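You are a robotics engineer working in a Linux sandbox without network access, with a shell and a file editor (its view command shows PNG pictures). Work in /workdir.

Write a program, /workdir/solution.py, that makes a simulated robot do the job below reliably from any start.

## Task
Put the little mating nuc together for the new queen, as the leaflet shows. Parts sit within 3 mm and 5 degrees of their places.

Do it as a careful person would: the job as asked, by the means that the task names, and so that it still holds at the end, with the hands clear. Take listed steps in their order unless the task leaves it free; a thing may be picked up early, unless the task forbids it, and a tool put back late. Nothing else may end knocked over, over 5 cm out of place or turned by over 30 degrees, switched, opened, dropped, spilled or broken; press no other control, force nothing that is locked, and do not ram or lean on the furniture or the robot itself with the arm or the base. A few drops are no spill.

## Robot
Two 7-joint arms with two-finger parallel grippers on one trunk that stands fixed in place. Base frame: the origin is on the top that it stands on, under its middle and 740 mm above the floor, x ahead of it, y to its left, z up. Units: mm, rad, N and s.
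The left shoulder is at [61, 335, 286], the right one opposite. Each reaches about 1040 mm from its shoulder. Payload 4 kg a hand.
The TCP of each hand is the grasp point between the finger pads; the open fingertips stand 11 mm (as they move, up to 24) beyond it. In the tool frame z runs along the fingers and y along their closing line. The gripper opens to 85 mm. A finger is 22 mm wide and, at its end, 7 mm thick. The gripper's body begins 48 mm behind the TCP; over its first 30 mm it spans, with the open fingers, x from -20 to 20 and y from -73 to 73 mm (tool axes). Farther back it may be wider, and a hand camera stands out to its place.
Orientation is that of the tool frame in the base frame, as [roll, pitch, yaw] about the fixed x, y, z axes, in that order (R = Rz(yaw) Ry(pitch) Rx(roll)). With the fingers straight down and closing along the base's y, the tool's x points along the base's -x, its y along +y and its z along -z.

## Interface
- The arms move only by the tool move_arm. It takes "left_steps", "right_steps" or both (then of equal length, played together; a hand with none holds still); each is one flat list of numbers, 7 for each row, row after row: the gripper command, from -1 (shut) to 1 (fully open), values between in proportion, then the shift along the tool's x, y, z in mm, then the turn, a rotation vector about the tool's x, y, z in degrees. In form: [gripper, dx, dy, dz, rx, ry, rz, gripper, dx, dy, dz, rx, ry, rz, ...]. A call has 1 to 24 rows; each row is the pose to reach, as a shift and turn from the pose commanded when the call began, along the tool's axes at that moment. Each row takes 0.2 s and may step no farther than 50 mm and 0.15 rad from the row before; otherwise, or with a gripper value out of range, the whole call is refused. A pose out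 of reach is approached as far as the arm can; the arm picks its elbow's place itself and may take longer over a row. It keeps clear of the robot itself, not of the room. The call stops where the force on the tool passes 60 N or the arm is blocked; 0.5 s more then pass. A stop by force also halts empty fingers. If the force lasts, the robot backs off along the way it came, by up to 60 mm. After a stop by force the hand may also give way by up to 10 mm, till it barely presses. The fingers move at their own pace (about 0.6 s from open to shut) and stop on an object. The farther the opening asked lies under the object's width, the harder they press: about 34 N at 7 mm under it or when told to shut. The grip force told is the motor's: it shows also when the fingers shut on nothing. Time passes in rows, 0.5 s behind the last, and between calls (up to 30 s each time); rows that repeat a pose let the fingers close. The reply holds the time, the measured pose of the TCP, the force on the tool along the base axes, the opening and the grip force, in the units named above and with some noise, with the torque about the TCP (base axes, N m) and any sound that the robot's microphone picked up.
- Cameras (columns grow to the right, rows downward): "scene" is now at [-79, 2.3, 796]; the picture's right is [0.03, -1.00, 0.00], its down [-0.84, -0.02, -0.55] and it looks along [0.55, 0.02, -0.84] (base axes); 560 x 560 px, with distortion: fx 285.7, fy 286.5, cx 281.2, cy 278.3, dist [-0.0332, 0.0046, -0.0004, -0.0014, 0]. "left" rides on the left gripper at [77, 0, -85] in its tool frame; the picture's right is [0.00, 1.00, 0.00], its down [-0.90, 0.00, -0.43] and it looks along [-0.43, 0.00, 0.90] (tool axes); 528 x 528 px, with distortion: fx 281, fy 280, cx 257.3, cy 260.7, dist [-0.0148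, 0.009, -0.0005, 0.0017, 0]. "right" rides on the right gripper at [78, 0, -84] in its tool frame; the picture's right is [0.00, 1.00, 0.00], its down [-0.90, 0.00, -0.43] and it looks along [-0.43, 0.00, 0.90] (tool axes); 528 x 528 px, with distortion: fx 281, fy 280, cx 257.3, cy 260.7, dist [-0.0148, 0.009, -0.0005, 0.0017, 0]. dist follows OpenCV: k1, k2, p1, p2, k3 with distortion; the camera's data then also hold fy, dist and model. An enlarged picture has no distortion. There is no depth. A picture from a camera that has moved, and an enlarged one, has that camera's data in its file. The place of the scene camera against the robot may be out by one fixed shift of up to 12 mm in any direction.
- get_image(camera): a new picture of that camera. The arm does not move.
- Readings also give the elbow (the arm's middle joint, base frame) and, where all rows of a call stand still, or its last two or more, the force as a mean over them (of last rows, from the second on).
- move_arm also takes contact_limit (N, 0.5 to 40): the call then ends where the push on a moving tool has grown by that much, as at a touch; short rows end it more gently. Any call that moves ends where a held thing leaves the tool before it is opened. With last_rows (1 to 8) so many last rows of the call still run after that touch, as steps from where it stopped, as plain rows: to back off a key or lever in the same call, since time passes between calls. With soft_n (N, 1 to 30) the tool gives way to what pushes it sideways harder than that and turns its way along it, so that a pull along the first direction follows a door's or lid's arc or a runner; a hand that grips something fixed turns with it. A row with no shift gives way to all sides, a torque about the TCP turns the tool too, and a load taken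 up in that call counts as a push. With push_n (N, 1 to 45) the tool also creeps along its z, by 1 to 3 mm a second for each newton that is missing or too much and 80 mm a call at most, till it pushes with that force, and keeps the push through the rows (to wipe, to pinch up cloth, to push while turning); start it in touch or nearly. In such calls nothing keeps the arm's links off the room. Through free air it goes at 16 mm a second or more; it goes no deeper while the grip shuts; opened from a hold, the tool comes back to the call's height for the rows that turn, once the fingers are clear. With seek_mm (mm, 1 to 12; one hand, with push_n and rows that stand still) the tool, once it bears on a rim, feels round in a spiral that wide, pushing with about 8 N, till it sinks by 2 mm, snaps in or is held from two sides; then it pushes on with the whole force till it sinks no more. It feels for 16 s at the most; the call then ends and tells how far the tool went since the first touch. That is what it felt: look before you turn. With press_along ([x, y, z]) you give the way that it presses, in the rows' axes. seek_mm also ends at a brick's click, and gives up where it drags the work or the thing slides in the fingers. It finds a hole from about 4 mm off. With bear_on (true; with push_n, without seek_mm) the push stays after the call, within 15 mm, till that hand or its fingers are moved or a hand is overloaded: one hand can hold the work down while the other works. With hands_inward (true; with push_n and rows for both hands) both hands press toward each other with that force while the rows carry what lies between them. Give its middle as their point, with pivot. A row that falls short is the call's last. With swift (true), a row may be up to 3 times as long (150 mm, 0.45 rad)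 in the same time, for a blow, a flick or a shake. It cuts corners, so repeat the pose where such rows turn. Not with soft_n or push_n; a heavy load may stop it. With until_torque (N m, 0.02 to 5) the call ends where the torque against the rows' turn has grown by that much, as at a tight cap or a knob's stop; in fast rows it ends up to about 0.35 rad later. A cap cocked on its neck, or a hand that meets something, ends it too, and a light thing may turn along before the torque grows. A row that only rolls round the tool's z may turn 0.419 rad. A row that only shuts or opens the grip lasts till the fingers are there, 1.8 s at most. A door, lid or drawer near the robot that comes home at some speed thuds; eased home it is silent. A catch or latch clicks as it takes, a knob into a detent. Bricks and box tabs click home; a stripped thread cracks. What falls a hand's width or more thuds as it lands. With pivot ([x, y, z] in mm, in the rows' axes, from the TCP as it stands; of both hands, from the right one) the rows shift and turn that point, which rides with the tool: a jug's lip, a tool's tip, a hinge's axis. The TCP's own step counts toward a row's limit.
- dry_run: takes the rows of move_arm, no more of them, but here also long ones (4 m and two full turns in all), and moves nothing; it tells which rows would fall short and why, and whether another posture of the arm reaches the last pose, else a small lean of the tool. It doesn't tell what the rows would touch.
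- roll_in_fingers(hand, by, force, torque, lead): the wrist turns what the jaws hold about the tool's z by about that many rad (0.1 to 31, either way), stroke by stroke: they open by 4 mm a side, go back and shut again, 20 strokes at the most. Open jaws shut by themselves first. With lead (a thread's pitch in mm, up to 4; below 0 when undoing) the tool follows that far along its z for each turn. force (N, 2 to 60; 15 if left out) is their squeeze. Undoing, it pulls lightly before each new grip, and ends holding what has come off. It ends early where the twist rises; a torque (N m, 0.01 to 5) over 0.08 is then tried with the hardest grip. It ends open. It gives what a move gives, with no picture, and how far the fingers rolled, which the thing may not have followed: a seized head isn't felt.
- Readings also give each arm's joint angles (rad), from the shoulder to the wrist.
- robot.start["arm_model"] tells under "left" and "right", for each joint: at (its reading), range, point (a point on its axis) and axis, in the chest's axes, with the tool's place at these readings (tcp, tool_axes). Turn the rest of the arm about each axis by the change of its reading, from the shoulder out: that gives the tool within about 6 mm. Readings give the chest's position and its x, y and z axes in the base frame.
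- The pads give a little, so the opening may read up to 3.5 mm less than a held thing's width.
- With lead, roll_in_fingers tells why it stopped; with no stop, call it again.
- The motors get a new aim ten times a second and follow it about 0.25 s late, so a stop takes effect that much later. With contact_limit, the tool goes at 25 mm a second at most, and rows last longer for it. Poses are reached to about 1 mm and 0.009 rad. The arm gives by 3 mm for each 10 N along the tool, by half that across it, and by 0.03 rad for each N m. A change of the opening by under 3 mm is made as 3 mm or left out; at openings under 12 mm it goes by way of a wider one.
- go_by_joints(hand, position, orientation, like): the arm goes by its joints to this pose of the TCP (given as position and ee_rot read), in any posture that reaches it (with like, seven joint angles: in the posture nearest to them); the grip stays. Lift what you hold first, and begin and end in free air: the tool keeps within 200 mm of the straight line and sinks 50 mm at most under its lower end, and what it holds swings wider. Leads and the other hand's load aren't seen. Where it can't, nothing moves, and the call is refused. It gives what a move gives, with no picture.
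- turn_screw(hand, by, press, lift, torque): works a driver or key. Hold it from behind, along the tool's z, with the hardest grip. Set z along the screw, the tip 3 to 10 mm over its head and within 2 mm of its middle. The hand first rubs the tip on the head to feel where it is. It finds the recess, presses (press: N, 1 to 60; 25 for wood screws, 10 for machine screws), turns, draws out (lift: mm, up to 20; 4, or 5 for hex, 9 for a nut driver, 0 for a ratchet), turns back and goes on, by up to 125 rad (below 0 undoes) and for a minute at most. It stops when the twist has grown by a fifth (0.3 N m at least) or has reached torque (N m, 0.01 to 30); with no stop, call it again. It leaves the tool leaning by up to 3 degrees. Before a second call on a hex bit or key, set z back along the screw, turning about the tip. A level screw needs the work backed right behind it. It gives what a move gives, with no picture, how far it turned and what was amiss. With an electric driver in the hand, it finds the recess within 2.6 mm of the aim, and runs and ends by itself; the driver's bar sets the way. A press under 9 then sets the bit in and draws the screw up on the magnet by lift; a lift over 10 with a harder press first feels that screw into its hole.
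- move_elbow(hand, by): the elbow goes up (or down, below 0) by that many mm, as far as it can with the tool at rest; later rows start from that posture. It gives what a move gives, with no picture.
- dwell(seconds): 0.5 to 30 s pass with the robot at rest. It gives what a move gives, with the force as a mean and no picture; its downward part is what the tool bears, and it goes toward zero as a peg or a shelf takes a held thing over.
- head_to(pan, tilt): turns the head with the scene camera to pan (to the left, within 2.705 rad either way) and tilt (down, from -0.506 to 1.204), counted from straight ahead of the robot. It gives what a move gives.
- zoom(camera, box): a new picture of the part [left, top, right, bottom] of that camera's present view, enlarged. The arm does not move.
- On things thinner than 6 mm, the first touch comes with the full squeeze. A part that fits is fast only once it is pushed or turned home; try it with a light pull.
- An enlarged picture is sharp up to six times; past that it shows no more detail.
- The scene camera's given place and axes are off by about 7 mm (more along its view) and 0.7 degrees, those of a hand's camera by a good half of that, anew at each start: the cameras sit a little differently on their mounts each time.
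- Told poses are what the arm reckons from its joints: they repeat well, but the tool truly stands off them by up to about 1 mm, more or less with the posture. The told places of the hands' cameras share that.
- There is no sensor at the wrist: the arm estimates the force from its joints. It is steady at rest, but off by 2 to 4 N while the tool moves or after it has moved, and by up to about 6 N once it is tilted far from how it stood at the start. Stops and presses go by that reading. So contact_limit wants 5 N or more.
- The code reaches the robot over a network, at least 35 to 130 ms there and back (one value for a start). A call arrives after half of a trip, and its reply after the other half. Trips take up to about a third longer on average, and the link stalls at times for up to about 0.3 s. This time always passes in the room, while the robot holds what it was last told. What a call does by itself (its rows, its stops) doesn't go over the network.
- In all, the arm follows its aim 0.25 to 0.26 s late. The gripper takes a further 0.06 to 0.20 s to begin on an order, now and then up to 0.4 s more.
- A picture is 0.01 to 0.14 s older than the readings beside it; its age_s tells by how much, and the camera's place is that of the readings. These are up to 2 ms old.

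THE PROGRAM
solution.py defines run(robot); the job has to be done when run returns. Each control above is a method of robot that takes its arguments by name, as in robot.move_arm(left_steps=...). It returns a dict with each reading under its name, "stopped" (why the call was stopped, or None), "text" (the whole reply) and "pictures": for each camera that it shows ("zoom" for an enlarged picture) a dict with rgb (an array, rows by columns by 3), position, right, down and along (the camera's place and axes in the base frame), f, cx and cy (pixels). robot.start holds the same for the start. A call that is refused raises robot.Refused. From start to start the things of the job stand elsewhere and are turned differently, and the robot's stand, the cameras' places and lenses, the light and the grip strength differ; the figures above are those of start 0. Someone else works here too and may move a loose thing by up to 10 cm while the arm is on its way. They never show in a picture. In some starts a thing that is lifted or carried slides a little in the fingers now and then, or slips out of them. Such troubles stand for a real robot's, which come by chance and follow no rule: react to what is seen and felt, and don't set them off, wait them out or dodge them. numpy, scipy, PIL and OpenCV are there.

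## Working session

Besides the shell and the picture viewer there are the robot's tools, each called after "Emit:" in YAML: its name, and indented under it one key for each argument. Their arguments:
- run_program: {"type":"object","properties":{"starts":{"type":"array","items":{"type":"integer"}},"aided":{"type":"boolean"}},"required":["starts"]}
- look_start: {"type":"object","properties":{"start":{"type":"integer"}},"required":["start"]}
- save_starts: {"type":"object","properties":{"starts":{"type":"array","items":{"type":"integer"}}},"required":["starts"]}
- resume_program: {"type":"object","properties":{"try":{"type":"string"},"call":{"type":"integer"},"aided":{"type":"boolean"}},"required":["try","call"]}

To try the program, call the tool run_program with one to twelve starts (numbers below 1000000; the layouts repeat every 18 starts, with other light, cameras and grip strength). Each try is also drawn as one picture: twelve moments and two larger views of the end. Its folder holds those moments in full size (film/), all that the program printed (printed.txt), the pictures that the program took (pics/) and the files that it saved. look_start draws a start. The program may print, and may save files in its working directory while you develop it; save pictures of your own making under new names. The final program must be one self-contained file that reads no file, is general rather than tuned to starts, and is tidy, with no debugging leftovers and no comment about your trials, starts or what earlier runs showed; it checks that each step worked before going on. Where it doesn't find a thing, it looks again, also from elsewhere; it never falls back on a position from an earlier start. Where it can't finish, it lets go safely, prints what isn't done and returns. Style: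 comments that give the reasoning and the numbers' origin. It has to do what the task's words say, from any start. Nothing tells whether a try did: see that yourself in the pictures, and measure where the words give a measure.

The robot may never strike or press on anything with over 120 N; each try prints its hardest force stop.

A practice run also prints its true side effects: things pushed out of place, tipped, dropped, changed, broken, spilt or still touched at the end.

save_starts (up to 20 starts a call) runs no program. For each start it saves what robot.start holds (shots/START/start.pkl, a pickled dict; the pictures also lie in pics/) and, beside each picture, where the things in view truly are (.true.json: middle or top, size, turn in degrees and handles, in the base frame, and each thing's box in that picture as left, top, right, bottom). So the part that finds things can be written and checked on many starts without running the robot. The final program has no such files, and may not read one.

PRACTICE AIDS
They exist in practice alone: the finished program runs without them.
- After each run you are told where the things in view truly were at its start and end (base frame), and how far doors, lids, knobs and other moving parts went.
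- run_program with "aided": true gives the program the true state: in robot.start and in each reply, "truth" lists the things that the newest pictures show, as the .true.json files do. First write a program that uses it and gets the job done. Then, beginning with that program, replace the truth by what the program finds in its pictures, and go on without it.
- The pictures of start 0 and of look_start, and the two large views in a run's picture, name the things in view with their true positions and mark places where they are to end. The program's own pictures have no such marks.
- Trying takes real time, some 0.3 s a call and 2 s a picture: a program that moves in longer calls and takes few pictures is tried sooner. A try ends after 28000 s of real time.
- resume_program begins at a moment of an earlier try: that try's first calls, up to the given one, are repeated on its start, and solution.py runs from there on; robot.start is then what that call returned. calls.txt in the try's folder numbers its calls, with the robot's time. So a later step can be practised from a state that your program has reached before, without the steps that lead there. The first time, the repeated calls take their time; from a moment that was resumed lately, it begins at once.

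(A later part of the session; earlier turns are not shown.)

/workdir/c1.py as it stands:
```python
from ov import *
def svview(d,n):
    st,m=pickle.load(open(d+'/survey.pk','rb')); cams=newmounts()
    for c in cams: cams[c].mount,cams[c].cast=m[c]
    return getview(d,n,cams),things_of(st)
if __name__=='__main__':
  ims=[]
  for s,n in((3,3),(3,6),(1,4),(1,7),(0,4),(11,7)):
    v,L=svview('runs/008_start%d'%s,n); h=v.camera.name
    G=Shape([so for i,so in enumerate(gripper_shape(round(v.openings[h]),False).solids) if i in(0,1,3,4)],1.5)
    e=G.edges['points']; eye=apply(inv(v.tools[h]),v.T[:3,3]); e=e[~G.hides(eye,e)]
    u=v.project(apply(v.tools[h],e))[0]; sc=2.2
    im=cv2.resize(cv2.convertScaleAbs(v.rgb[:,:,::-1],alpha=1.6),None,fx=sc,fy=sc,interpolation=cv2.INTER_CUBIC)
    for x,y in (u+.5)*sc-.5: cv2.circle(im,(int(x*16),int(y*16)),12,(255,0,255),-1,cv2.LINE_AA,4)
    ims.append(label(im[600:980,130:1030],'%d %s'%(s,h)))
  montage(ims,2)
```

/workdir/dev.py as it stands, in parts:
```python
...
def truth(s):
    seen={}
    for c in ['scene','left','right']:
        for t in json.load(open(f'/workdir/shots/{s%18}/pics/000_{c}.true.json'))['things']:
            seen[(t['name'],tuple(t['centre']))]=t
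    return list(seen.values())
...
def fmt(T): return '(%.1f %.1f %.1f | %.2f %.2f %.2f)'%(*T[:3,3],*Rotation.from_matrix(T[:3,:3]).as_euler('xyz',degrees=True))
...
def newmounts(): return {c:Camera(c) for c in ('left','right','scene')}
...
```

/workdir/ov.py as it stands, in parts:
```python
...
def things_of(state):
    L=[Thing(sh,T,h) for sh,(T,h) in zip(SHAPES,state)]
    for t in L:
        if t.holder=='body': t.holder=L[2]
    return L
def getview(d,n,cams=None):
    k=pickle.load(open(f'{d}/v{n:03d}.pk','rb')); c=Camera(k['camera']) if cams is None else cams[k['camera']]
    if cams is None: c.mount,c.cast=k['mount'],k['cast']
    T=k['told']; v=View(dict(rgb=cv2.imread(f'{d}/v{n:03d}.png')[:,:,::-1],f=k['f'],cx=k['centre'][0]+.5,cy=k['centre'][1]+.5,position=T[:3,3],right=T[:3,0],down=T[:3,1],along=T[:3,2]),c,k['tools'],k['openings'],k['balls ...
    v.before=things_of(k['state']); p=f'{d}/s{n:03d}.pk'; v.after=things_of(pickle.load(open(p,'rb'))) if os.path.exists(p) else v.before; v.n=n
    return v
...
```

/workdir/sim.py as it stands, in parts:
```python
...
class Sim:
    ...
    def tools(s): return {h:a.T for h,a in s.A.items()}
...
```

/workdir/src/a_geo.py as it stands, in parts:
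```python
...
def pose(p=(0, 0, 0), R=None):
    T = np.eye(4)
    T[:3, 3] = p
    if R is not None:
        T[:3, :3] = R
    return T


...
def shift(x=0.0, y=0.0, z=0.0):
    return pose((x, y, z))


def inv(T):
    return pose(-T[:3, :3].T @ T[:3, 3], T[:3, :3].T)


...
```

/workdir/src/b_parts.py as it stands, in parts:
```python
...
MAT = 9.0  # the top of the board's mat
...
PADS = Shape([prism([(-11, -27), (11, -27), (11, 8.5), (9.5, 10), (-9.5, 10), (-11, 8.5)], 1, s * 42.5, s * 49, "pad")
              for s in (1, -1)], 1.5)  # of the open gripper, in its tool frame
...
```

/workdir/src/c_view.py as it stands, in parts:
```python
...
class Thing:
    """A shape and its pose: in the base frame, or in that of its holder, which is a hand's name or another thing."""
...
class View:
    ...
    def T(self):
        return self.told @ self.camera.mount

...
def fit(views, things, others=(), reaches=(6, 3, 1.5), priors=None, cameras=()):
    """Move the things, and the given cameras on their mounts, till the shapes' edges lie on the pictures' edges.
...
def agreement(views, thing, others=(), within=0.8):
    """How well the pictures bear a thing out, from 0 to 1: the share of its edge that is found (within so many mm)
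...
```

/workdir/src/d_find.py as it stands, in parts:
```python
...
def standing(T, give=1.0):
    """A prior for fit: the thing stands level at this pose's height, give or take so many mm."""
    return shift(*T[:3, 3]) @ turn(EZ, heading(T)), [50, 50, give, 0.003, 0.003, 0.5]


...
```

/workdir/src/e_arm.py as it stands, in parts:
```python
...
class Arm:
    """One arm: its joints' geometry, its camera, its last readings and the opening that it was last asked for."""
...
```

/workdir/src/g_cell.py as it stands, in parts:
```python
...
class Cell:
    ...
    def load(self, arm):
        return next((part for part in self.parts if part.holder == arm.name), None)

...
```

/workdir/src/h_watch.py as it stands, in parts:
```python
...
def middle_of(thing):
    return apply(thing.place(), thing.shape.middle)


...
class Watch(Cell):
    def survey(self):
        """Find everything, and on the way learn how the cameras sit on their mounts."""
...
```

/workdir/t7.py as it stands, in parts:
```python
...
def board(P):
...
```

```bash
cd /workdir && export OMP_NUM_THREADS=1 OPENBLAS_NUM_THREADS=1 && cat > c4.py <<'E'
from ov import *
import re
for s in (13,0):
    d='runs/008_start%d'%s; last={}; n=0
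    d0=pickle.load(open(f'shots/{s}/start.pkl','rb'))
    for h in('left','right'): print('start',h,fmt(Arm(h,d0).eye),d0['pictures'][h]['position'],d0[h+'_position'],d0['pictures'][h]['along'])
    for l in open(d+'/log.txt'):
        m=re.match(r'#\d+ t\d+ (.) .*? n=\d+ \((.*?)\|(.*?)\)',l)
        if m: last[m[1]]=pose(list(map(float,m[2].split())),Rotation.from_euler('xyz',list(map(float,m[3].split())),degrees=True).as_matrix())
        m=re.match(r'#\d+ view (\d+) ([lr])',l)
        if m and n<22:
            k=pickle.load(open(f'{d}/v{int(m[1]):03d}.pk','rb')); n+=1
            if n<8 or n%3==0: print(m[1],m[2],fmt(inv(last[m[2]])@k['told']),'   tool',fmt(last[m[2]]),np.round(k['tools'][k['camera']][:3,3]-last[m[2]][:3,3],1))
E
python c4.py
```

```text
start left (77.7 0.4 -85.4 | -25.52 -0.09 89.95) [360.7 139.1 375.3] [438.4, 138.7, 289.9] [ 0.43 -0.   -0.9 ]
start right (78.4 0.9 -84.1 | -25.46 0.01 90.02) [ 280.6 -111.3  475.9] [359.0, -112.0, 391.8] [ 0.43  0.   -0.9 ]
3 l (77.1 0.8 -85.1 | -25.49 -0.01 89.98)    tool (693.3 256.4 235.7 | 179.80 -3.50 -119.90) [-0.1  0.6 -0.3]
4 l (76.7 0.8 -85.4 | -25.46 0.01 90.04)    tool (402.4 39.2 278.0 | -179.70 16.60 -119.70) [0.1 1.  0.1]
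5 l (76.0 -1.0 -85.8 | -25.59 0.03 89.78)    tool (459.9 93.3 218.6 | 179.80 16.50 -0.40) [-1.6  1.   1. ]
6 r (76.1 1.4 -84.3 | -25.45 0.02 90.03)    tool (313.5 -134.5 236.7 | 179.70 -3.50 -90.00) [-0.6  2.3  0.1]
7 r (76.4 1.2 -83.9 | -25.45 -0.04 90.02)    tool (433.4 30.8 281.4 | 180.00 16.50 -90.00) [-0.3  1.9  0.3]
8 r (78.8 0.1 -84.2 | -25.53 -0.05 90.02)    tool (410.6 107.0 221.8 | -179.80 16.50 150.00) [-0.7 -0.5  0.2]
9 l (75.8 -0.0 -86.1 | -25.40 0.02 89.97)    tool (286.6 -259.2 162.8 | 177.70 0.10 -44.20) [-1.   1.4  0.5]
11 l (76.6 0.4 -85.4 | -25.49 -0.03 89.97)    tool (431.0 110.7 242.3 | -179.80 -0.60 -42.30) [-0.8  0.6 -0.1]
14 l (75.9 0.2 -85.3 | -25.53 0.02 89.99)    tool (431.7 111.7 200.6 | 179.90 -0.40 -42.80) [-1.3  1.3 -0.1]
17 l (76.1 0.4 -85.4 | -25.44 -0.01 90.04)    tool (428.8 114.8 177.0 | 179.90 0.30 -41.70) [-1.1  1.  -0.1]
20 l (76.1 0.4 -85.8 | -25.47 0.05 90.06)    tool (132.3 -47.3 150.1 | -178.20 -3.10 -50.00) [-1.   1.2  0.2]
23 l (76.6 -1.1 -85.4 | -25.54 0.00 90.06)    tool (158.9 -32.7 274.3 | 179.90 6.20 59.80) [-1.9 -0.2  0.1]
start left (76.3 -0.6 -85.4 | -25.56 -0.10 90.03) [372.5  98.1 398.1] [449.0, 98.7, 312.9] [ 0.43 -0.   -0.9 ]
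start right (76.8 -1.0 -83.9 | -25.56 -0.05 89.99) [ 422.2 -336.   396.3] [499.0, -334.9, 312.4] [ 0.43 -0.   -0.9 ]
3 l (77.0 -0.8 -84.3 | -25.45 -0.06 90.00)    tool (696.6 206.9 235.9 | 180.00 -3.80 -150.00) [-0.7 -0.5 -1.2]
4 l (76.6 -0.4 -85.2 | -25.47 -0.02 89.95)    tool (379.6 16.0 278.6 | -179.70 16.50 -149.90) [-0.5  0.3 -0.4]
5 l (77.3 0.4 -85.4 | -25.40 0.03 90.09)    tool (457.8 31.5 219.9 | -179.60 16.30 -29.70) [ 0.4 -1.5 -0.5]
6 r (78.7 0.3 -83.7 | -25.38 0.07 89.97)    tool (281.8 -174.9 235.5 | -179.90 -3.60 -30.20) [ 1.1 -2.4 -0.3]
7 r (79.1 0.6 -84.2 | -25.39 0.09 90.01)    tool (485.1 16.0 281.4 | 180.00 16.40 -30.00) [ 1.2 -2.7 -0.7]
8 r (77.7 -1.5 -83.6 | -25.48 -0.11 90.03)    tool (409.0 33.4 221.1 | -180.00 16.50 -149.80) [-0.5 -0.9 -0.7]
9 l (77.4 0.0 -85.4 | -25.38 0.07 90.01)    tool (279.5 -272.7 165.5 | 178.30 0.10 -44.70) [ 0.3 -1.6 -0.2]
11 l (77.6 0.0 -85.0 | -25.41 -0.06 90.03)    tool (274.6 -269.3 149.3 | 178.60 -0.90 -45.20) [ 0.6 -1.6 -0.5]
14 l (77.4 -0.1 -85.5 | -25.36 -0.04 89.96)    tool (451.5 79.7 211.3 | -179.10 0.90 -44.70) [ 0.5 -1.5 -0.1]
17 l (77.8 0.0 -85.1 | -25.36 -0.03 90.05)    tool (450.1 80.0 182.6 | -179.60 0.90 -45.10) [ 0.7 -1.8 -0.5]
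20 l (76.8 -0.1 -85.3 | -25.62 -0.19 90.10)    tool (210.7 -112.6 151.9 | 179.30 -0.20 -111.20) [-0.4 -0.2  0.1]
23 l (76.5 -0.7 -85.1 | -25.52 -0.03 89.97)    tool (392.5 49.6 274.3 | -179.70 6.60 -150.00) [-0.3  0.  -0.4]
```

```bash
cd /workdir && export OMP_NUM_THREADS=1 OPENBLAS_NUM_THREADS=1 && cat > c5.py <<'E'
from c1 import *
import re
def readings(d):
    last={}; out={}
    for l in open(d+'/log.txt'):
        m=re.match(r'#\d+ t\d+ (.) .*? n=\d+ \((.*?)\|(.*?)\)',l)
        if m: last[m[1]]=pose(list(map(float,m[2].split())),Rotation.from_euler('xyz',list(map(float,m[3].split())),degrees=True).as_matrix())
        m=re.match(r'#\d+ view (\d+) ([lr])',l)
        if m: out[int(m[1])]=last[m[2]]
    return out
FIX=[1e-3]*3+[1e-5]*3
for s in (0,1,2,3,7,11,13):
    d='runs/008_start%d'%s; RD=readings(d); eye={}
    K={n:pickle.load(open(f'{d}/v{n:03d}.pk','rb')) for n in RD}
    for h in('left','right'):
        N=[n for n in RD if K[n]['camera']==h]
        A=np.vstack([np.c_[np.eye(3),K[n]['tools'][h][:3,:3]] for n in N]); b=np.concatenate([K[n]['told'][:3,3]-RD[n][:3,3] for n in N])
        x=np.linalg.lstsq(np.vstack([A,.05*np.eye(6)[:3]]),np.append(b,[0,0,0]),rcond=None)[0]; print(s,h,len(N),'bias',x[:3],'eye',x[3:],'res',np.std((A@x-b).reshape(-1,3),0))
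        eye[h]=pose(x[3:],(inv(K[N[0]]['tools'][h])@K[N[0]]['told'])[:3,:3])
    st,m=pickle.load(open(d+'/survey.pk','rb'))
    for mode in 'ab':
        cams=newmounts(); L=things_of(st); board,body=L[0],L[2]
        for c in cams: cams[c].cast=m[c][1]
        V=[getview(d,n,cams) for n in range(3,9)]
        for v in V:
            h=v.camera.name
            if mode=='b': v.told=pose(RD[v.n][:3,3]+v.tools[h][:3,:3]@eye[h][:3,3],v.told[:3,:3])
            v.tools[h]=v.told@inv(eye[h])
        pads=[Thing(PADS,np.eye(4),h) for h in('left','right')]; pri={p:(p.T,FIX) for p in pads}
        fit(V,pads,(),(16,10,6,3,1.5),pri,[cams['left'],cams['right']])
        pri.update({board: standing(board.T @ shift(z=-board.T[2, 3]), 0.3), body: standing(body.T @ shift(z=MAT - body.T[2, 3]), 0.3)})
        fit(V,[board,body,*pads],L,(6,4,2.5,1.5,1.5),pri,[cams['left'],cams['right']])
        print('   ',mode,np.round([agreement(V,body,L),agreement(V,pads[0]),agreement(V,pads[1])],2),middle_of(body)-[t for t in truth(s) if t['name']=='nuc body'][0]['centre'])
E
python c5.py
```

```text
0 left 45 bias [ 0.59 -0.62  0.66] eye [ 76.92   0.21 -84.54] res [0.2  0.26 0.32]
0 right 9 bias [ 0.79 -1.07 -1.06] eye [ 77.75   0.01 -84.55] res [0.15 0.17 0.17]
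    a [0.55 0.51 0.53] [ 0.31 -0.85 -0.31]
    b [0.49 0.51 0.53] [-0.4   0.08 -0.37]
1 left 46 bias [ 0.25 -0.81  0.94] eye [ 76.8    0.14 -84.47] res [0.18 0.21 0.23]
1 right 166 bias [ 0.52 -1.07 -0.09] eye [ 76.62   0.23 -84.37] res [0.21 0.17 0.23]
    a [0.51 0.48 0.45] [ 0.81 -1.69 -0.1 ]
    b [0.55 0.48 0.45] [ 0.28 -0.51 -0.39]
2 left 113 bias [ 0.36 -0.45  0.56] eye [ 76.66  -0.08 -84.8 ] res [0.21 0.16 0.27]
2 right 149 bias [ 0.58 -0.69 -0.57] eye [ 76.69   0.05 -84.75] res [0.1  0.2  0.32]
    a [0.55 0.52 0.51] [ 0.12 -1.08 -0.09]
    b [0.57 0.52 0.51] [-0.62 -0.45 -0.07]
3 left 9 bias [-0.43  0.37  1.31] eye [ 73.54  -0.31 -76.79] res [0.3  0.37 0.31]
3 right 5 bias [-0.96  0.04 -1.76] eye [ 76.8   -0.08 -85.74] res [0.11 0.16 0.17]
    a [0.48 0.39 0.4 ] [-1.47 -0.5  -0.67]
    b [0.51 0.42 0.43] [-0.59 -0.79 -0.07]
7 left 15 bias [-0.71 -0.32  0.6 ] eye [ 76.89   0.11 -84.69] res [0.27 0.17 0.21]
7 right 12 bias [-1.15 -0.54 -0.86] eye [ 77.06   0.03 -84.79] res [0.11 0.14 0.16]
    a [0.37 0.52 0.54] [-1.28 -0.57  0.12]
    b [0.4  0.52 0.55] [-0.7  -0.33 -0.14]
11 left 43 bias [0.14 0.78 0.99] eye [ 76.8    0.02 -84.4 ] res [0.15 0.21 0.24]
11 right 7 bias [ 0.33  0.96 -0.29] eye [ 76.87  -0.12 -84.49] res [0.09 0.11 0.29]
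    a [0.53 0.45 0.45] [ 0.35  1.32 -0.12]
    b [0.55 0.46 0.49] [ 0.1   0.51 -0.25]
13 left 51 bias [-0.73  0.39  0.78] eye [ 76.88   0.08 -84.68] res [0.14 0.14 0.19]
13 right 61 bias [-1.25  0.74 -0.88] eye [ 76.88  -0.02 -85.03] res [0.23 0.16 0.2 ]
    a [0.54 0.45 0.46] [-1.81  0.84 -0.41]
    b [0.56 0.46 0.48] [-0.61  0.1  -0.25]
```

```bash
cd /workdir && python lg.py 008_start1 5 22 | cut -c1-330;  python lg.py 008_start1 6 | tail -7| cut -c1-330; python lg.py 008_start1 9-10 | cut -c1-330
```

```text
vent slide
== plan vent slide right w 14 30 cost 0.4 (0.0 -15.5 86.5|180.0 0.0 -90.0) lean 2 0.3s
#212 t286 r travel n=11 (552.6 -86.3 148.6|-179.8 1.4 -44.9) err [ 0.6 -0.2 -0.3] 0.32 F [-1.1 0.8 0.9] o30.1  v50r track vent slide 0.50 d1.6 (536.9 -72.2 8.4|1.5 0.3 45.1) inbody (-51.3 -101.2 -0.9|1.4 0.1 -0.3)
#219 t292 r feel_to n=5 (549.2 -85.1 94.6|179.4 1.4 -44.9) err [-0.6 -0.6 0.2] 0.35 F [ 0.9 0.8 -0.9] o30.1 
#223 t296 r jaws n=1 (549.4 -84.1 94.5|179.7 1.8 -44.9) err [ 0.1 0. -0.1] 0.00 F [1. 0.9 0.4] o14.0 
#224 t297 r feel_to n=4 (550.0 -84.1 110.2|179.8 1.8 -44.9) err [0.6 0. 0.7] 0.11 F [ 1. 0. -1.7] o14.0 
#225 t298 r travel n=1 (549.0 -84.4 133.7|179.8 1.8 -44.9) err [-0.4 -0.3 -0.8] 0.11 F [-1.9 1.5 -1.1] o14.0  v51r track vent slide 0.39 d5.2 slid (-4.2 -1.5 2.6|0.1 1.6 0.1) inbody (-51.6 -99.0 36.0|0.2 0.1 -0.4)
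#227 t300 r travel n=8 (600.2 5.6 220.7|179.6 1.6 -44.5) err [-0.3 2.4 -0.3] 0.21 F [-1.8 1.2 -0.5] o14.0  v52r track vent slide 0.30 d1.4 slid (-4.9 -0.8 3.5|0.1 1.6 0.0) inbody (46.6 -71.9 122.1|0.0 0.2 0.1) | body 0.34 d2.0 (501.3 34.1 9.3|-0.3 0.0 45.2) 
#232 t307 r feel_to n=15 (597.9 3.7 151.3|179.9 1.2 -44.5) err [-0.5 -0.4 -1.4] 0.27 F [ 1.8 1.3 -0.6] o14.0  v53r v54r track vent slide 0.32 d3.7 slid (-2.4 -2.0 1.1|0.1 1.0 0.0) inbody (46.8 -73.1 54.4|0.7 0.0 0.4) | body 0.35 d0.9 (501.3 34.8 9.1|-0.3 0.1 45.2) 
#238 t312 r feel_to n=5 (595.6 7.4 137.1|-179.9 0.9 -44.8) err [-0.3 1.5 0.2] 0.34 F [-0.3 4.2 0.2] o14.0  v55r track vent slide 0.22 d3.4 slid (-4.0 -0.3 3.5|0.0 1.0 0.0) inbody (45.6 -68.0 37.8|0.3 -0.1 -0.0) | body 0.28 d0.7 (501.1 35.0 9.5|-0.2 0.0 45.1) 
#240 t314 r rise_to n=3 (596.4 5.0 158.6|179.6 0.4 -44.5) err [ 1.2 -0.3 -0.1] 0.81 F [-1.7 0.3 -0.7] o14.0  v56r track vent slide 0.31 d1.2 slid (-4.7 -0.9 4.0|0.1 1.3 0.1) inbody (44.8 -70.8 58.1|-0.5 0.3 0.4) | body 0.39 d2.7 (501.1 33.4 9.6|-0.3 0.0 44.6) 
#245 t318 r feel_to n=2 (597.4 2.3 152.0|180.0 0.8 -45.5) err [-0.4 -0.1 -1.4] 0.24 F [ 0. 1.6 -0.7] o14.0  v57r v58r track vent slide 0.32 d2.8 slid (-3.2 -2.1 2.0|0.0 1.2 0.0) inbody (47.5 -73.0 54.2|0.1 0.0 -0.1) | body 0.36 d0.5 (501.2 33.4 9.5|-0.3 0.1 44.7) 
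#251 t323 r feel_to n=5 (595.6 4.4 138.6|-179.6 1.0 -45.5) err [-0.6 1.3 0.3] 0.61 F [0.2 2.7 1. ] o14.0  v59r track vent slide 0.30 d5.7 slid (-5.9 -0.5 6.7|0.0 1.3 0.0) inbody (46.0 -66.8 36.1|0.2 -0.5 -0.2) | body 0.31 d0.6 (501.1 33.6 9.8|-0.2 0.0 44.5) 
#253 t325 r rise_to n=3 (596.4 2.3 161.3|179.9 0.8 -45.5) err [ 1.3 -0.1 -0.8] 0.58 F [-0.4 1.4 -0.5] o14.0  v60r track vent slide 0.33 d1.5 slid (-6.6 -0.7 7.9|0.1 1.2 0.0) inbody (44.4 -68.2 57.3|0.0 0.1 -0.1) | body 0.40 d0.7 (500.9 33.4 9.8|-0.1 0.0 44.4) 
#258 t329 r feel_to n=2 (598.6 1.6 156.7|179.9 0.8 -46.0) err [-0.1 0.6 -0.5] 0.45 F [ 0.3 0.8 -1.8] o14.0  v61r v62r track vent slide 0.35 d7.8 slid (-2.6 -2.1 1.3|0.0 0.9 0.0) inbody (47.9 -74.0 59.4|0.2 0.1 -0.4) | body 0.35 d0.9 (500.9 33.0 9.5|-0.3 0.1 44.6) 
#264 t334 r feel_to n=5 (594.5 4.4 137.9|-179.5 0.7 -45.6) err [-0.4 1.1 0.3] 0.68 F [ 1.3 2.8 -0.1] o14.0  v63r track vent slide 0.28 d5.4 slid (-4.7 -0.6 6.0|0.0 0.8 0.0) inbody (46.2 -67.4 35.8|0.4 -0.5 -0.1) | body 0.33 d0.6 (501.0 33.1 9.6|-0.2 0.0 44.4) 
#266 t336 r rise_to n=3 (593.9 3.4 161.5|-179.8 0.6 -45.5) err [-0.5 1.3 0.2] 0.37 F [ 0. 1.3 -0.3] o14.0  v64r track vent slide 0.33 d1.7 slid (-5.8 -0.7 7.2|0.1 0.9 0.0) inbody (45.2 -66.5 58.1|0.0 -0.2 0.0) | body 0.38 d0.4 (501.2 32.8 9.6|-0.3 0.0 44.4)  v65r track vent slide 0.30 d1.4 slid (-6.8 -0.6 8.2|0.1 1.1 0.0) inbody
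#275 t344 r feel_to n=2 (599.9 -0.5 157.9|179.8 0.9 -45.6) err [ 0.1 -0.1 0.7] 0.14 F [-1.2 0.7 -0.6] o14.0  v66r v67r track vent slide 0.33 d8.1 slid (-2.7 -2.1 1.4|0.0 0.9 0.0) inbody (47.3 -76.0 60.9|0.4 0.3 0.1) | body 0.36 d0.4 (500.8 32.9 9.5|-0.3 0.1 44.4) 
#281 t349 r feel_to n=4 (595.5 3.8 138.9|-179.8 1.0 -45.6) err [-0.2 1.9 1.2] 0.52 F [-0.7 3.7 0.5] o14.0  v68r track vent slide 0.29 d6.0 slid (-5.4 -0.6 6.5|0.0 1.0 0.0) inbody (46.1 -67.2 36.2|0.4 -0.3 -0.0) | body 0.30 d0.5 (500.9 32.8 9.3|-0.2 0.0 44.3) 
#283 t350 r rise_to n=3 (596.5 2.8 160.7|-179.8 0.5 -45.6) err [ 1.6 1.3 -0.9] 0.64 F [ 0.9 2. -0.4] o14.0  v69r track vent slide 0.30 d1.4 slid (-6.3 -0.6 7.6|0.1 0.9 0.0) inbody (46.8 -68.1 57.1|0.1 -0.2 0.2) | body 0.35 d0.5 (501.2 32.9 9.5|-0.3 0.0 44.3) 
#288 t355 r feel_to n=2 (599.4 0.8 157.1|-179.8 0.5 -46.0) err [-0.1 -0.2 0.2] 0.44 F [-0.1 2.3 -0.7] o14.0  v70r v71r track vent slide 0.32 d7.3 slid (-2.9 -2.0 1.3|0.0 1.0 0.0) inbody (48.7 -75.4 59.4|-0.0 -0.1 -0.3) | body 0.37 d0.4 (501.2 32.7 9.5|-0.3 0.1 44.4) 
#449 t500 r feel_to n=5 (601.6 -0.7 146.0|-179.7 1.3 -45.8) err [ 0.2 -0.2 0.3] 0.40 F [-0.3 2.7 -1.1] o14.0  v116r track vent slide 0.29 d0.2 slid (-8.2 -0.1 9.8|-0.0 1.5 0.0) inbody (47.4 -72.3 40.3|0.1 -0.3 -0.1) | body 0.35 d0.4 (500.8 32.9 9.4|-0.1 0.0 44.2) 
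#454 t505 r feel_to n=6 (601.6 -0.2 116.9|-179.9 1.0 -45.8) err [-0.2 0.2 0.3] 0.06 F [ 1.5 0.4 -1.8] o14.0 
#455 t506 r feel_to n=3 (601.5 0.1 113.9|-179.8 1.0 -45.8) err [-0.1 0.3 1. ] 0.11 F [ 1.6 -0.5 -1.4] o14.0  v117r track vent slide 0.35 d0.2 slid (-8.1 -0.0 9.7|-0.0 1.4 0.0) inbody (48.0 -71.6 8.3|-0.2 -0.1 0.0) | body 0.29 d1.1 (501.0 33.2 10.3|-0.0 0.0 44.2) 
#457 t508 r jaws<let_go n=1 (601.5 0.1 113.8|-179.8 1.0 -45.8) err [ 0.1 1.9 -0.1] 0.19 F [ 1.6 -0.5 -1.3] o18.7 
#458 t509 r let_go n=4 (602.1 -1.2 168.7|-179.8 1.0 -45.8) err [ 0.1 -0.5 -0.1] 0.00 F [ 0.1 1.4 -1. ] o18.7  v118r | body 0.37 d0.8 (500.7 33.0 9.9|-0.1 -0.0 44.3)  track vent slide 0.00 False d0.0 (585.2 15.0 17.8|-0.2 -0.1 44.2) inbody (48.0 -71.8 7.8|-0.1 -0.1 -0.0)
!!!! Trouble('the vent slide may not sit right')


entrance slide
#729 t750 r travel n=1 (530.9 -69.8 220.1|179.8 -0.8 -45.4) err [-0. 0.4 -0.2] 0.22 F [ 0.2 1.7 -1. ] o14.0  v192l track entrance slide 0.51 d9.0 slid (2.7 -0.9 -1.8|-0.0 -3.2 0.0) inbody (-48.6 -77.0 127.8|2.6 -0.2 0.3) | body 0.46 d2.3 (501.4 31.1 9.1|-0.0 0.2 44.5)  v193l track entrance slide 0.47 d0.6 slid (2.1 -1.2 -2.0|-0.
#737 t763 r feel_to n=14 (525.1 -63.3 146.4|-180.0 -2.8 -45.4) err [-0.2 -0.5 -0.2] 0.23 F [ 0.8 -0.2 -2.5] o14.0  v194l v195l track entrance slide 0.27 d0.7 slid (1.7 -1.6 -1.8|-0.1 -2.4 0.1) inbody (-47.9 -70.7 52.5|-0.4 -0.1 0.0) | body 0.43 d0.2 (501.4 31.1 9.1|-0.0 0.1 44.5) 
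#743 t768 r feel_to n=5 (525.6 -63.2 132.9|-180.0 -2.1 -45.4) err [ 0.4 0.3 -0.9] 0.28 F [ 2. 0.1 -1.4] o14.0  v196l track entrance slide 0.19 d1.4 slid (1.0 -0.4 -1.8|0.0 -1.9 0.0) inbody (-48.5 -69.9 39.0|-0.1 -0.2 0.1) | body 0.44 d0.2 (501.4 31.2 8.9|-0.0 0.1 44.5) 
#748 t772 r feel_to n=6 (527.0 -62.3 104.9|179.6 -1.8 -45.4) err [ 0.2 -0.1 0.2] 0.13 F [ 0.9 1.1 -0.3] o14.0 
#749 t774 r feel_to n=3 (527.3 -62.4 102.0|179.6 -1.8 -45.3) err [ 0.3 -0.1 1.1] 0.06 F [0.4 0.7 2.2] o14.0  v197l track entrance slide 0.00 False d0.0 slid (1.0 -0.4 -1.8|0.0 -1.9 0.0) inbody (-47.5 -70.0 8.3|0.2 0.3 0.1) | body 0.45 d0.1 (501.5 31.2 8.9|-0.0 0.1 44.5) 
#751 t776 r jaws<let_go n=1 (527.4 -62.5 100.7|179.7 -1.8 -45.3) err [ 0.1 -0.1 -1.3] 0.13 F [0.8 1.6 0.6] o18.7 
#752 t778 r let_go n=4 (525.9 -61.0 156.1|179.7 -1.8 -45.4) err [-0.5 0. 0.4] 0.06 F [ 0.4 -0.1 -3.4] o18.7  v198l | body 0.45 d0.1 (501.4 31.2 9.0|-0.0 0.1 44.5)  track entrance slide 0.00 False d0.0 (516.7 -52.0 17.4|0.2 0.4 44.6) inbody (-47.5 -70.0 8.3|0.2 0.3 0.1)
!!!! Trouble('the entrance slide may not sit right')

vent slide v199r v200r v201r
 best vent slide inspect 0.27 0.03 0.02 0.02 (592.5 5.1 8.3|21.1 2.2 40.2)
 best vent slide inspect 0.30 0.22 0.16 0.12 (592.4 9.1 9.5|23.7 0.5 39.6)
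== plan vent slide right w 14 30 cost 0.4 (0.0 -15.5 86.5|180.0 0.0 -90.0) lean 24 6.1s
#761 t802 r travel n=2 (639.5 -42.5 134.0|179.9 23.3 -50.4) err [1. 2.5 1.2] 0.56 F [-1.3 2.7 -2.5] o29.5  v202r track vent slide 0.39 d0.6 (592.3 9.6 9.6|24.1 0.5 39.4) inbody (49.6 -79.1 0.7|24.1 0.4 -5.1)
#768 t809 r feel_to n=5 (623.5 -28.7 82.3|179.4 23.8 -50.8) err [-0.7 -0.6 0. ] 0.29 F [-0.5 2.7 -1.3] o29.5 
#772 t812 r jaws n=1 (623.8 -28.0 82.1|179.7 24.2 -50.7) err [0.1 0. 0.2] 0.00 F [-0.7 1.9 -2.7] o14.0 
#773 t814 r feel_to n=4 (624.1 -28.2 97.4|179.7 24.2 -50.7) err [ 0.3 -0.2 0.3] 0.00 F [-0.7 1.7 -2.7] o14.0 
#774 t815 r travel n=4 (623.6 -28.0 196.5|179.6 24.1 -50.7) err [-0.2 0. -0.6] 0.13 F [-0.2 2.2 -1.6] o14.0  v203r track vent slide 0.22 d1.5 slid (-0.5 -0.0 -0.6|0.0 -0.5 -0.0) inbody (47.7 -78.8 116.3|24.9 0.2 -5.1)
#776 t817 r travel n=4 (598.9 3.4 217.8|-180.0 -0.8 -45.5) err [ 0.4 1.9 -0. ] 0.33 F [ 0.3 -0.1 -1.4] o14.0  v204l track vent slide 0.57 d1.4 slid (-0.2 0.5 -1.0|0.0 0.1 -0.0) inbody (49.7 -72.9 123.1|-0.8 -0.1 -0.0) | body 0.42 d1.9 (500.2 31.3 9.8|0.1 -0.1 44.5) 
#783 t830 r feel_to n=15 (595.3 3.3 147.9|-179.9 0.2 -45.5) err [ 0.2 -0.4 -0.3] 0.06 F [-0.7 -0.9 -0.8] o14.0  v205l v206l track vent slide 0.23 d1.0 slid (-0.8 0.5 -0.6|0.0 -0.1 -0.1) inbody (48.0 -69.9 52.3|0.2 -0.1 0.0) | body 0.43 d0.3 (500.3 31.4 9.8|0.1 -0.0 44.5) 
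#789 t835 r feel_to n=5 (595.6 3.7 136.3|-180.0 -0.4 -45.4) err [-0.1 0.2 0.7] 0.43 F [-1.2 -0.1 -0.1] o14.0  v207l track vent slide 0.20 d0.6 slid (-0.9 -0.1 -0.5|-0.0 0.1 -0.0) inbody (48.6 -70.9 40.4|-0.6 0.0 0.1) | body 0.43 d0.2 (500.2 31.4 9.8|0.1 -0.0 44.5) 
#794 t840 r feel_to n=6 (595.8 3.1 106.6|179.8 0.2 -45.4) err [ 0.3 0.3 -0.1] 0.11 F [-0.8 -0.3 -0.7] o14.0 
#795 t841 r feel_to n=3 (596.4 3.0 103.7|179.8 0.3 -45.4) err [ 0.6 -0.1 1.1] 0.06 F [-1.3 0.6 1.4] o14.0  v208l track vent slide 0.10 d8.4 slid (7.2 -0.0 -0.5|0.0 0.3 0.0) inbody (48.4 -79.4 8.0|-0.0 0.2 0.1) | body 0.42 d0.1 (500.2 31.4 9.7|0.1 -0.0 44.5) 
#797 t844 r rise_to n=6 (595.5 3.2 154.1|179.7 0.2 -45.4) err [-0.9 0.2 -0.6] 0.13 F [ 0.2 0.5 -1.6] o14.0  v209l track vent slide 0.27 d8.3 slid (-1.3 0.7 0.3|0.0 1.4 -0.1) inbody (47.0 -71.9 57.4|-1.3 0.4 0.2) | body 0.42 d0.2 (500.1 31.3 9.7|0.0 -0.0 44.5) 
#802 t848 r feel_to n=2 (597.2 3.2 149.9|180.0 1.4 -45.7) err [1.4 0. 0.5] 0.19 F [ 4.2 -3.7 0.7] o14.0  v210l v211l track vent slide 0.24 d1.3 slid (-1.2 0.9 0.0|0.0 0.6 -0.1) inbody (48.8 -70.2 54.0|0.8 0.0 -0.1) | body 0.43 d0.5 (500.1 31.6 9.9|0.2 -0.0 44.5) 
#808 t853 r feel_to n=5 (595.5 3.6 137.1|179.9 0.8 -45.9) err [-0.6 0.1 0.9] 0.32 F [ 3. -1.7 -1.2] o14.0  v212l track vent slide 0.24 d1.1 slid (-1.1 -0.2 0.1|-0.0 0.7 -0.0) inbody (48.6 -69.9 40.9|-0.0 0.1 -0.4) | body 0.43 d0.6 (499.8 31.6 9.7|0.1 -0.0 44.5) 
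#813 t858 r feel_to n=6 (594.7 3.1 108.6|-179.9 1.1 -45.5) err [-0.1 0.3 1.4] 0.16 F [ 3.5 -1.6 -1.4] o14.0 
#814 t860 r feel_to n=3 (594.4 3.1 104.8|-179.9 1.1 -45.5) err [-0.3 0. 0.2] 0.00 F [ 3.4 -1.2 -1. ] o14.0  v213l track vent slide 0.00 False d0.0 slid (-1.1 -0.2 0.1|-0.0 0.7 -0.0) inbody (47.7 -69.4 8.7|0.3 -0.0 0.0) | body 0.41 d0.3 (499.6 31.8 9.7|0.1 -0.1 44.5) 
#816 t862 r jaws<let_go n=1 (592.7 4.5 103.5|179.7 1.4 -45.5) err [-1.7 1.4 -1.3] 0.46 F [-0.6 0.7 -1.7] o18.7 
#817 t864 r let_go n=4 (593.4 3.1 158.4|179.7 1.4 -45.5) err [-0.4 -0.6 -0.1] 0.00 F [ 1.4 0.5 -2.6] o18.7  v214l | body 0.42 d0.1 (499.7 31.8 9.7|0.1 -0.1 44.5)  track vent slide 0.22 d2.6 (584.3 15.7 17.4|0.5 0.1 45.5) inbody (49.0 -70.8 7.7|0.5 0.1 1.0)
```

```bash
cd /workdir && ls && wc -l src/*.py
```

```text
body.pkl
build.py
c1.py
c2.py
c3.py
c4.py
c5.py
cal1.pkl
cal13.pkl
cal2.pkl
cal4.pkl
cal7.pkl
col.pkl
data.py
dbg.py
dev.py
dimfit.py
ed.py
lg.py
lib0.py
lib1.py
m.png
mont.py
mos.py
ov.py
p1.py
p2.py
p3.py
pics
rect.py
runs
shots
sim.py
solution.py
src
start0
t1.py
t10.py
t11.py
t12.py
t2.py
t3.py
t4.py
t5.py
t6.py
t7.py
t8.py
t9.py
tab.py
x1.py
   11 src/00_head.py
  247 src/a_geo.py
  128 src/b_parts.py
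  268 src/c_view.py
  189 src/d_find.py
   88 src/e_arm.py
  105 src/f_grips.py
  236 src/g_cell.py
  168 src/h_watch.py
  389 src/i_job.py
 1829 total
```

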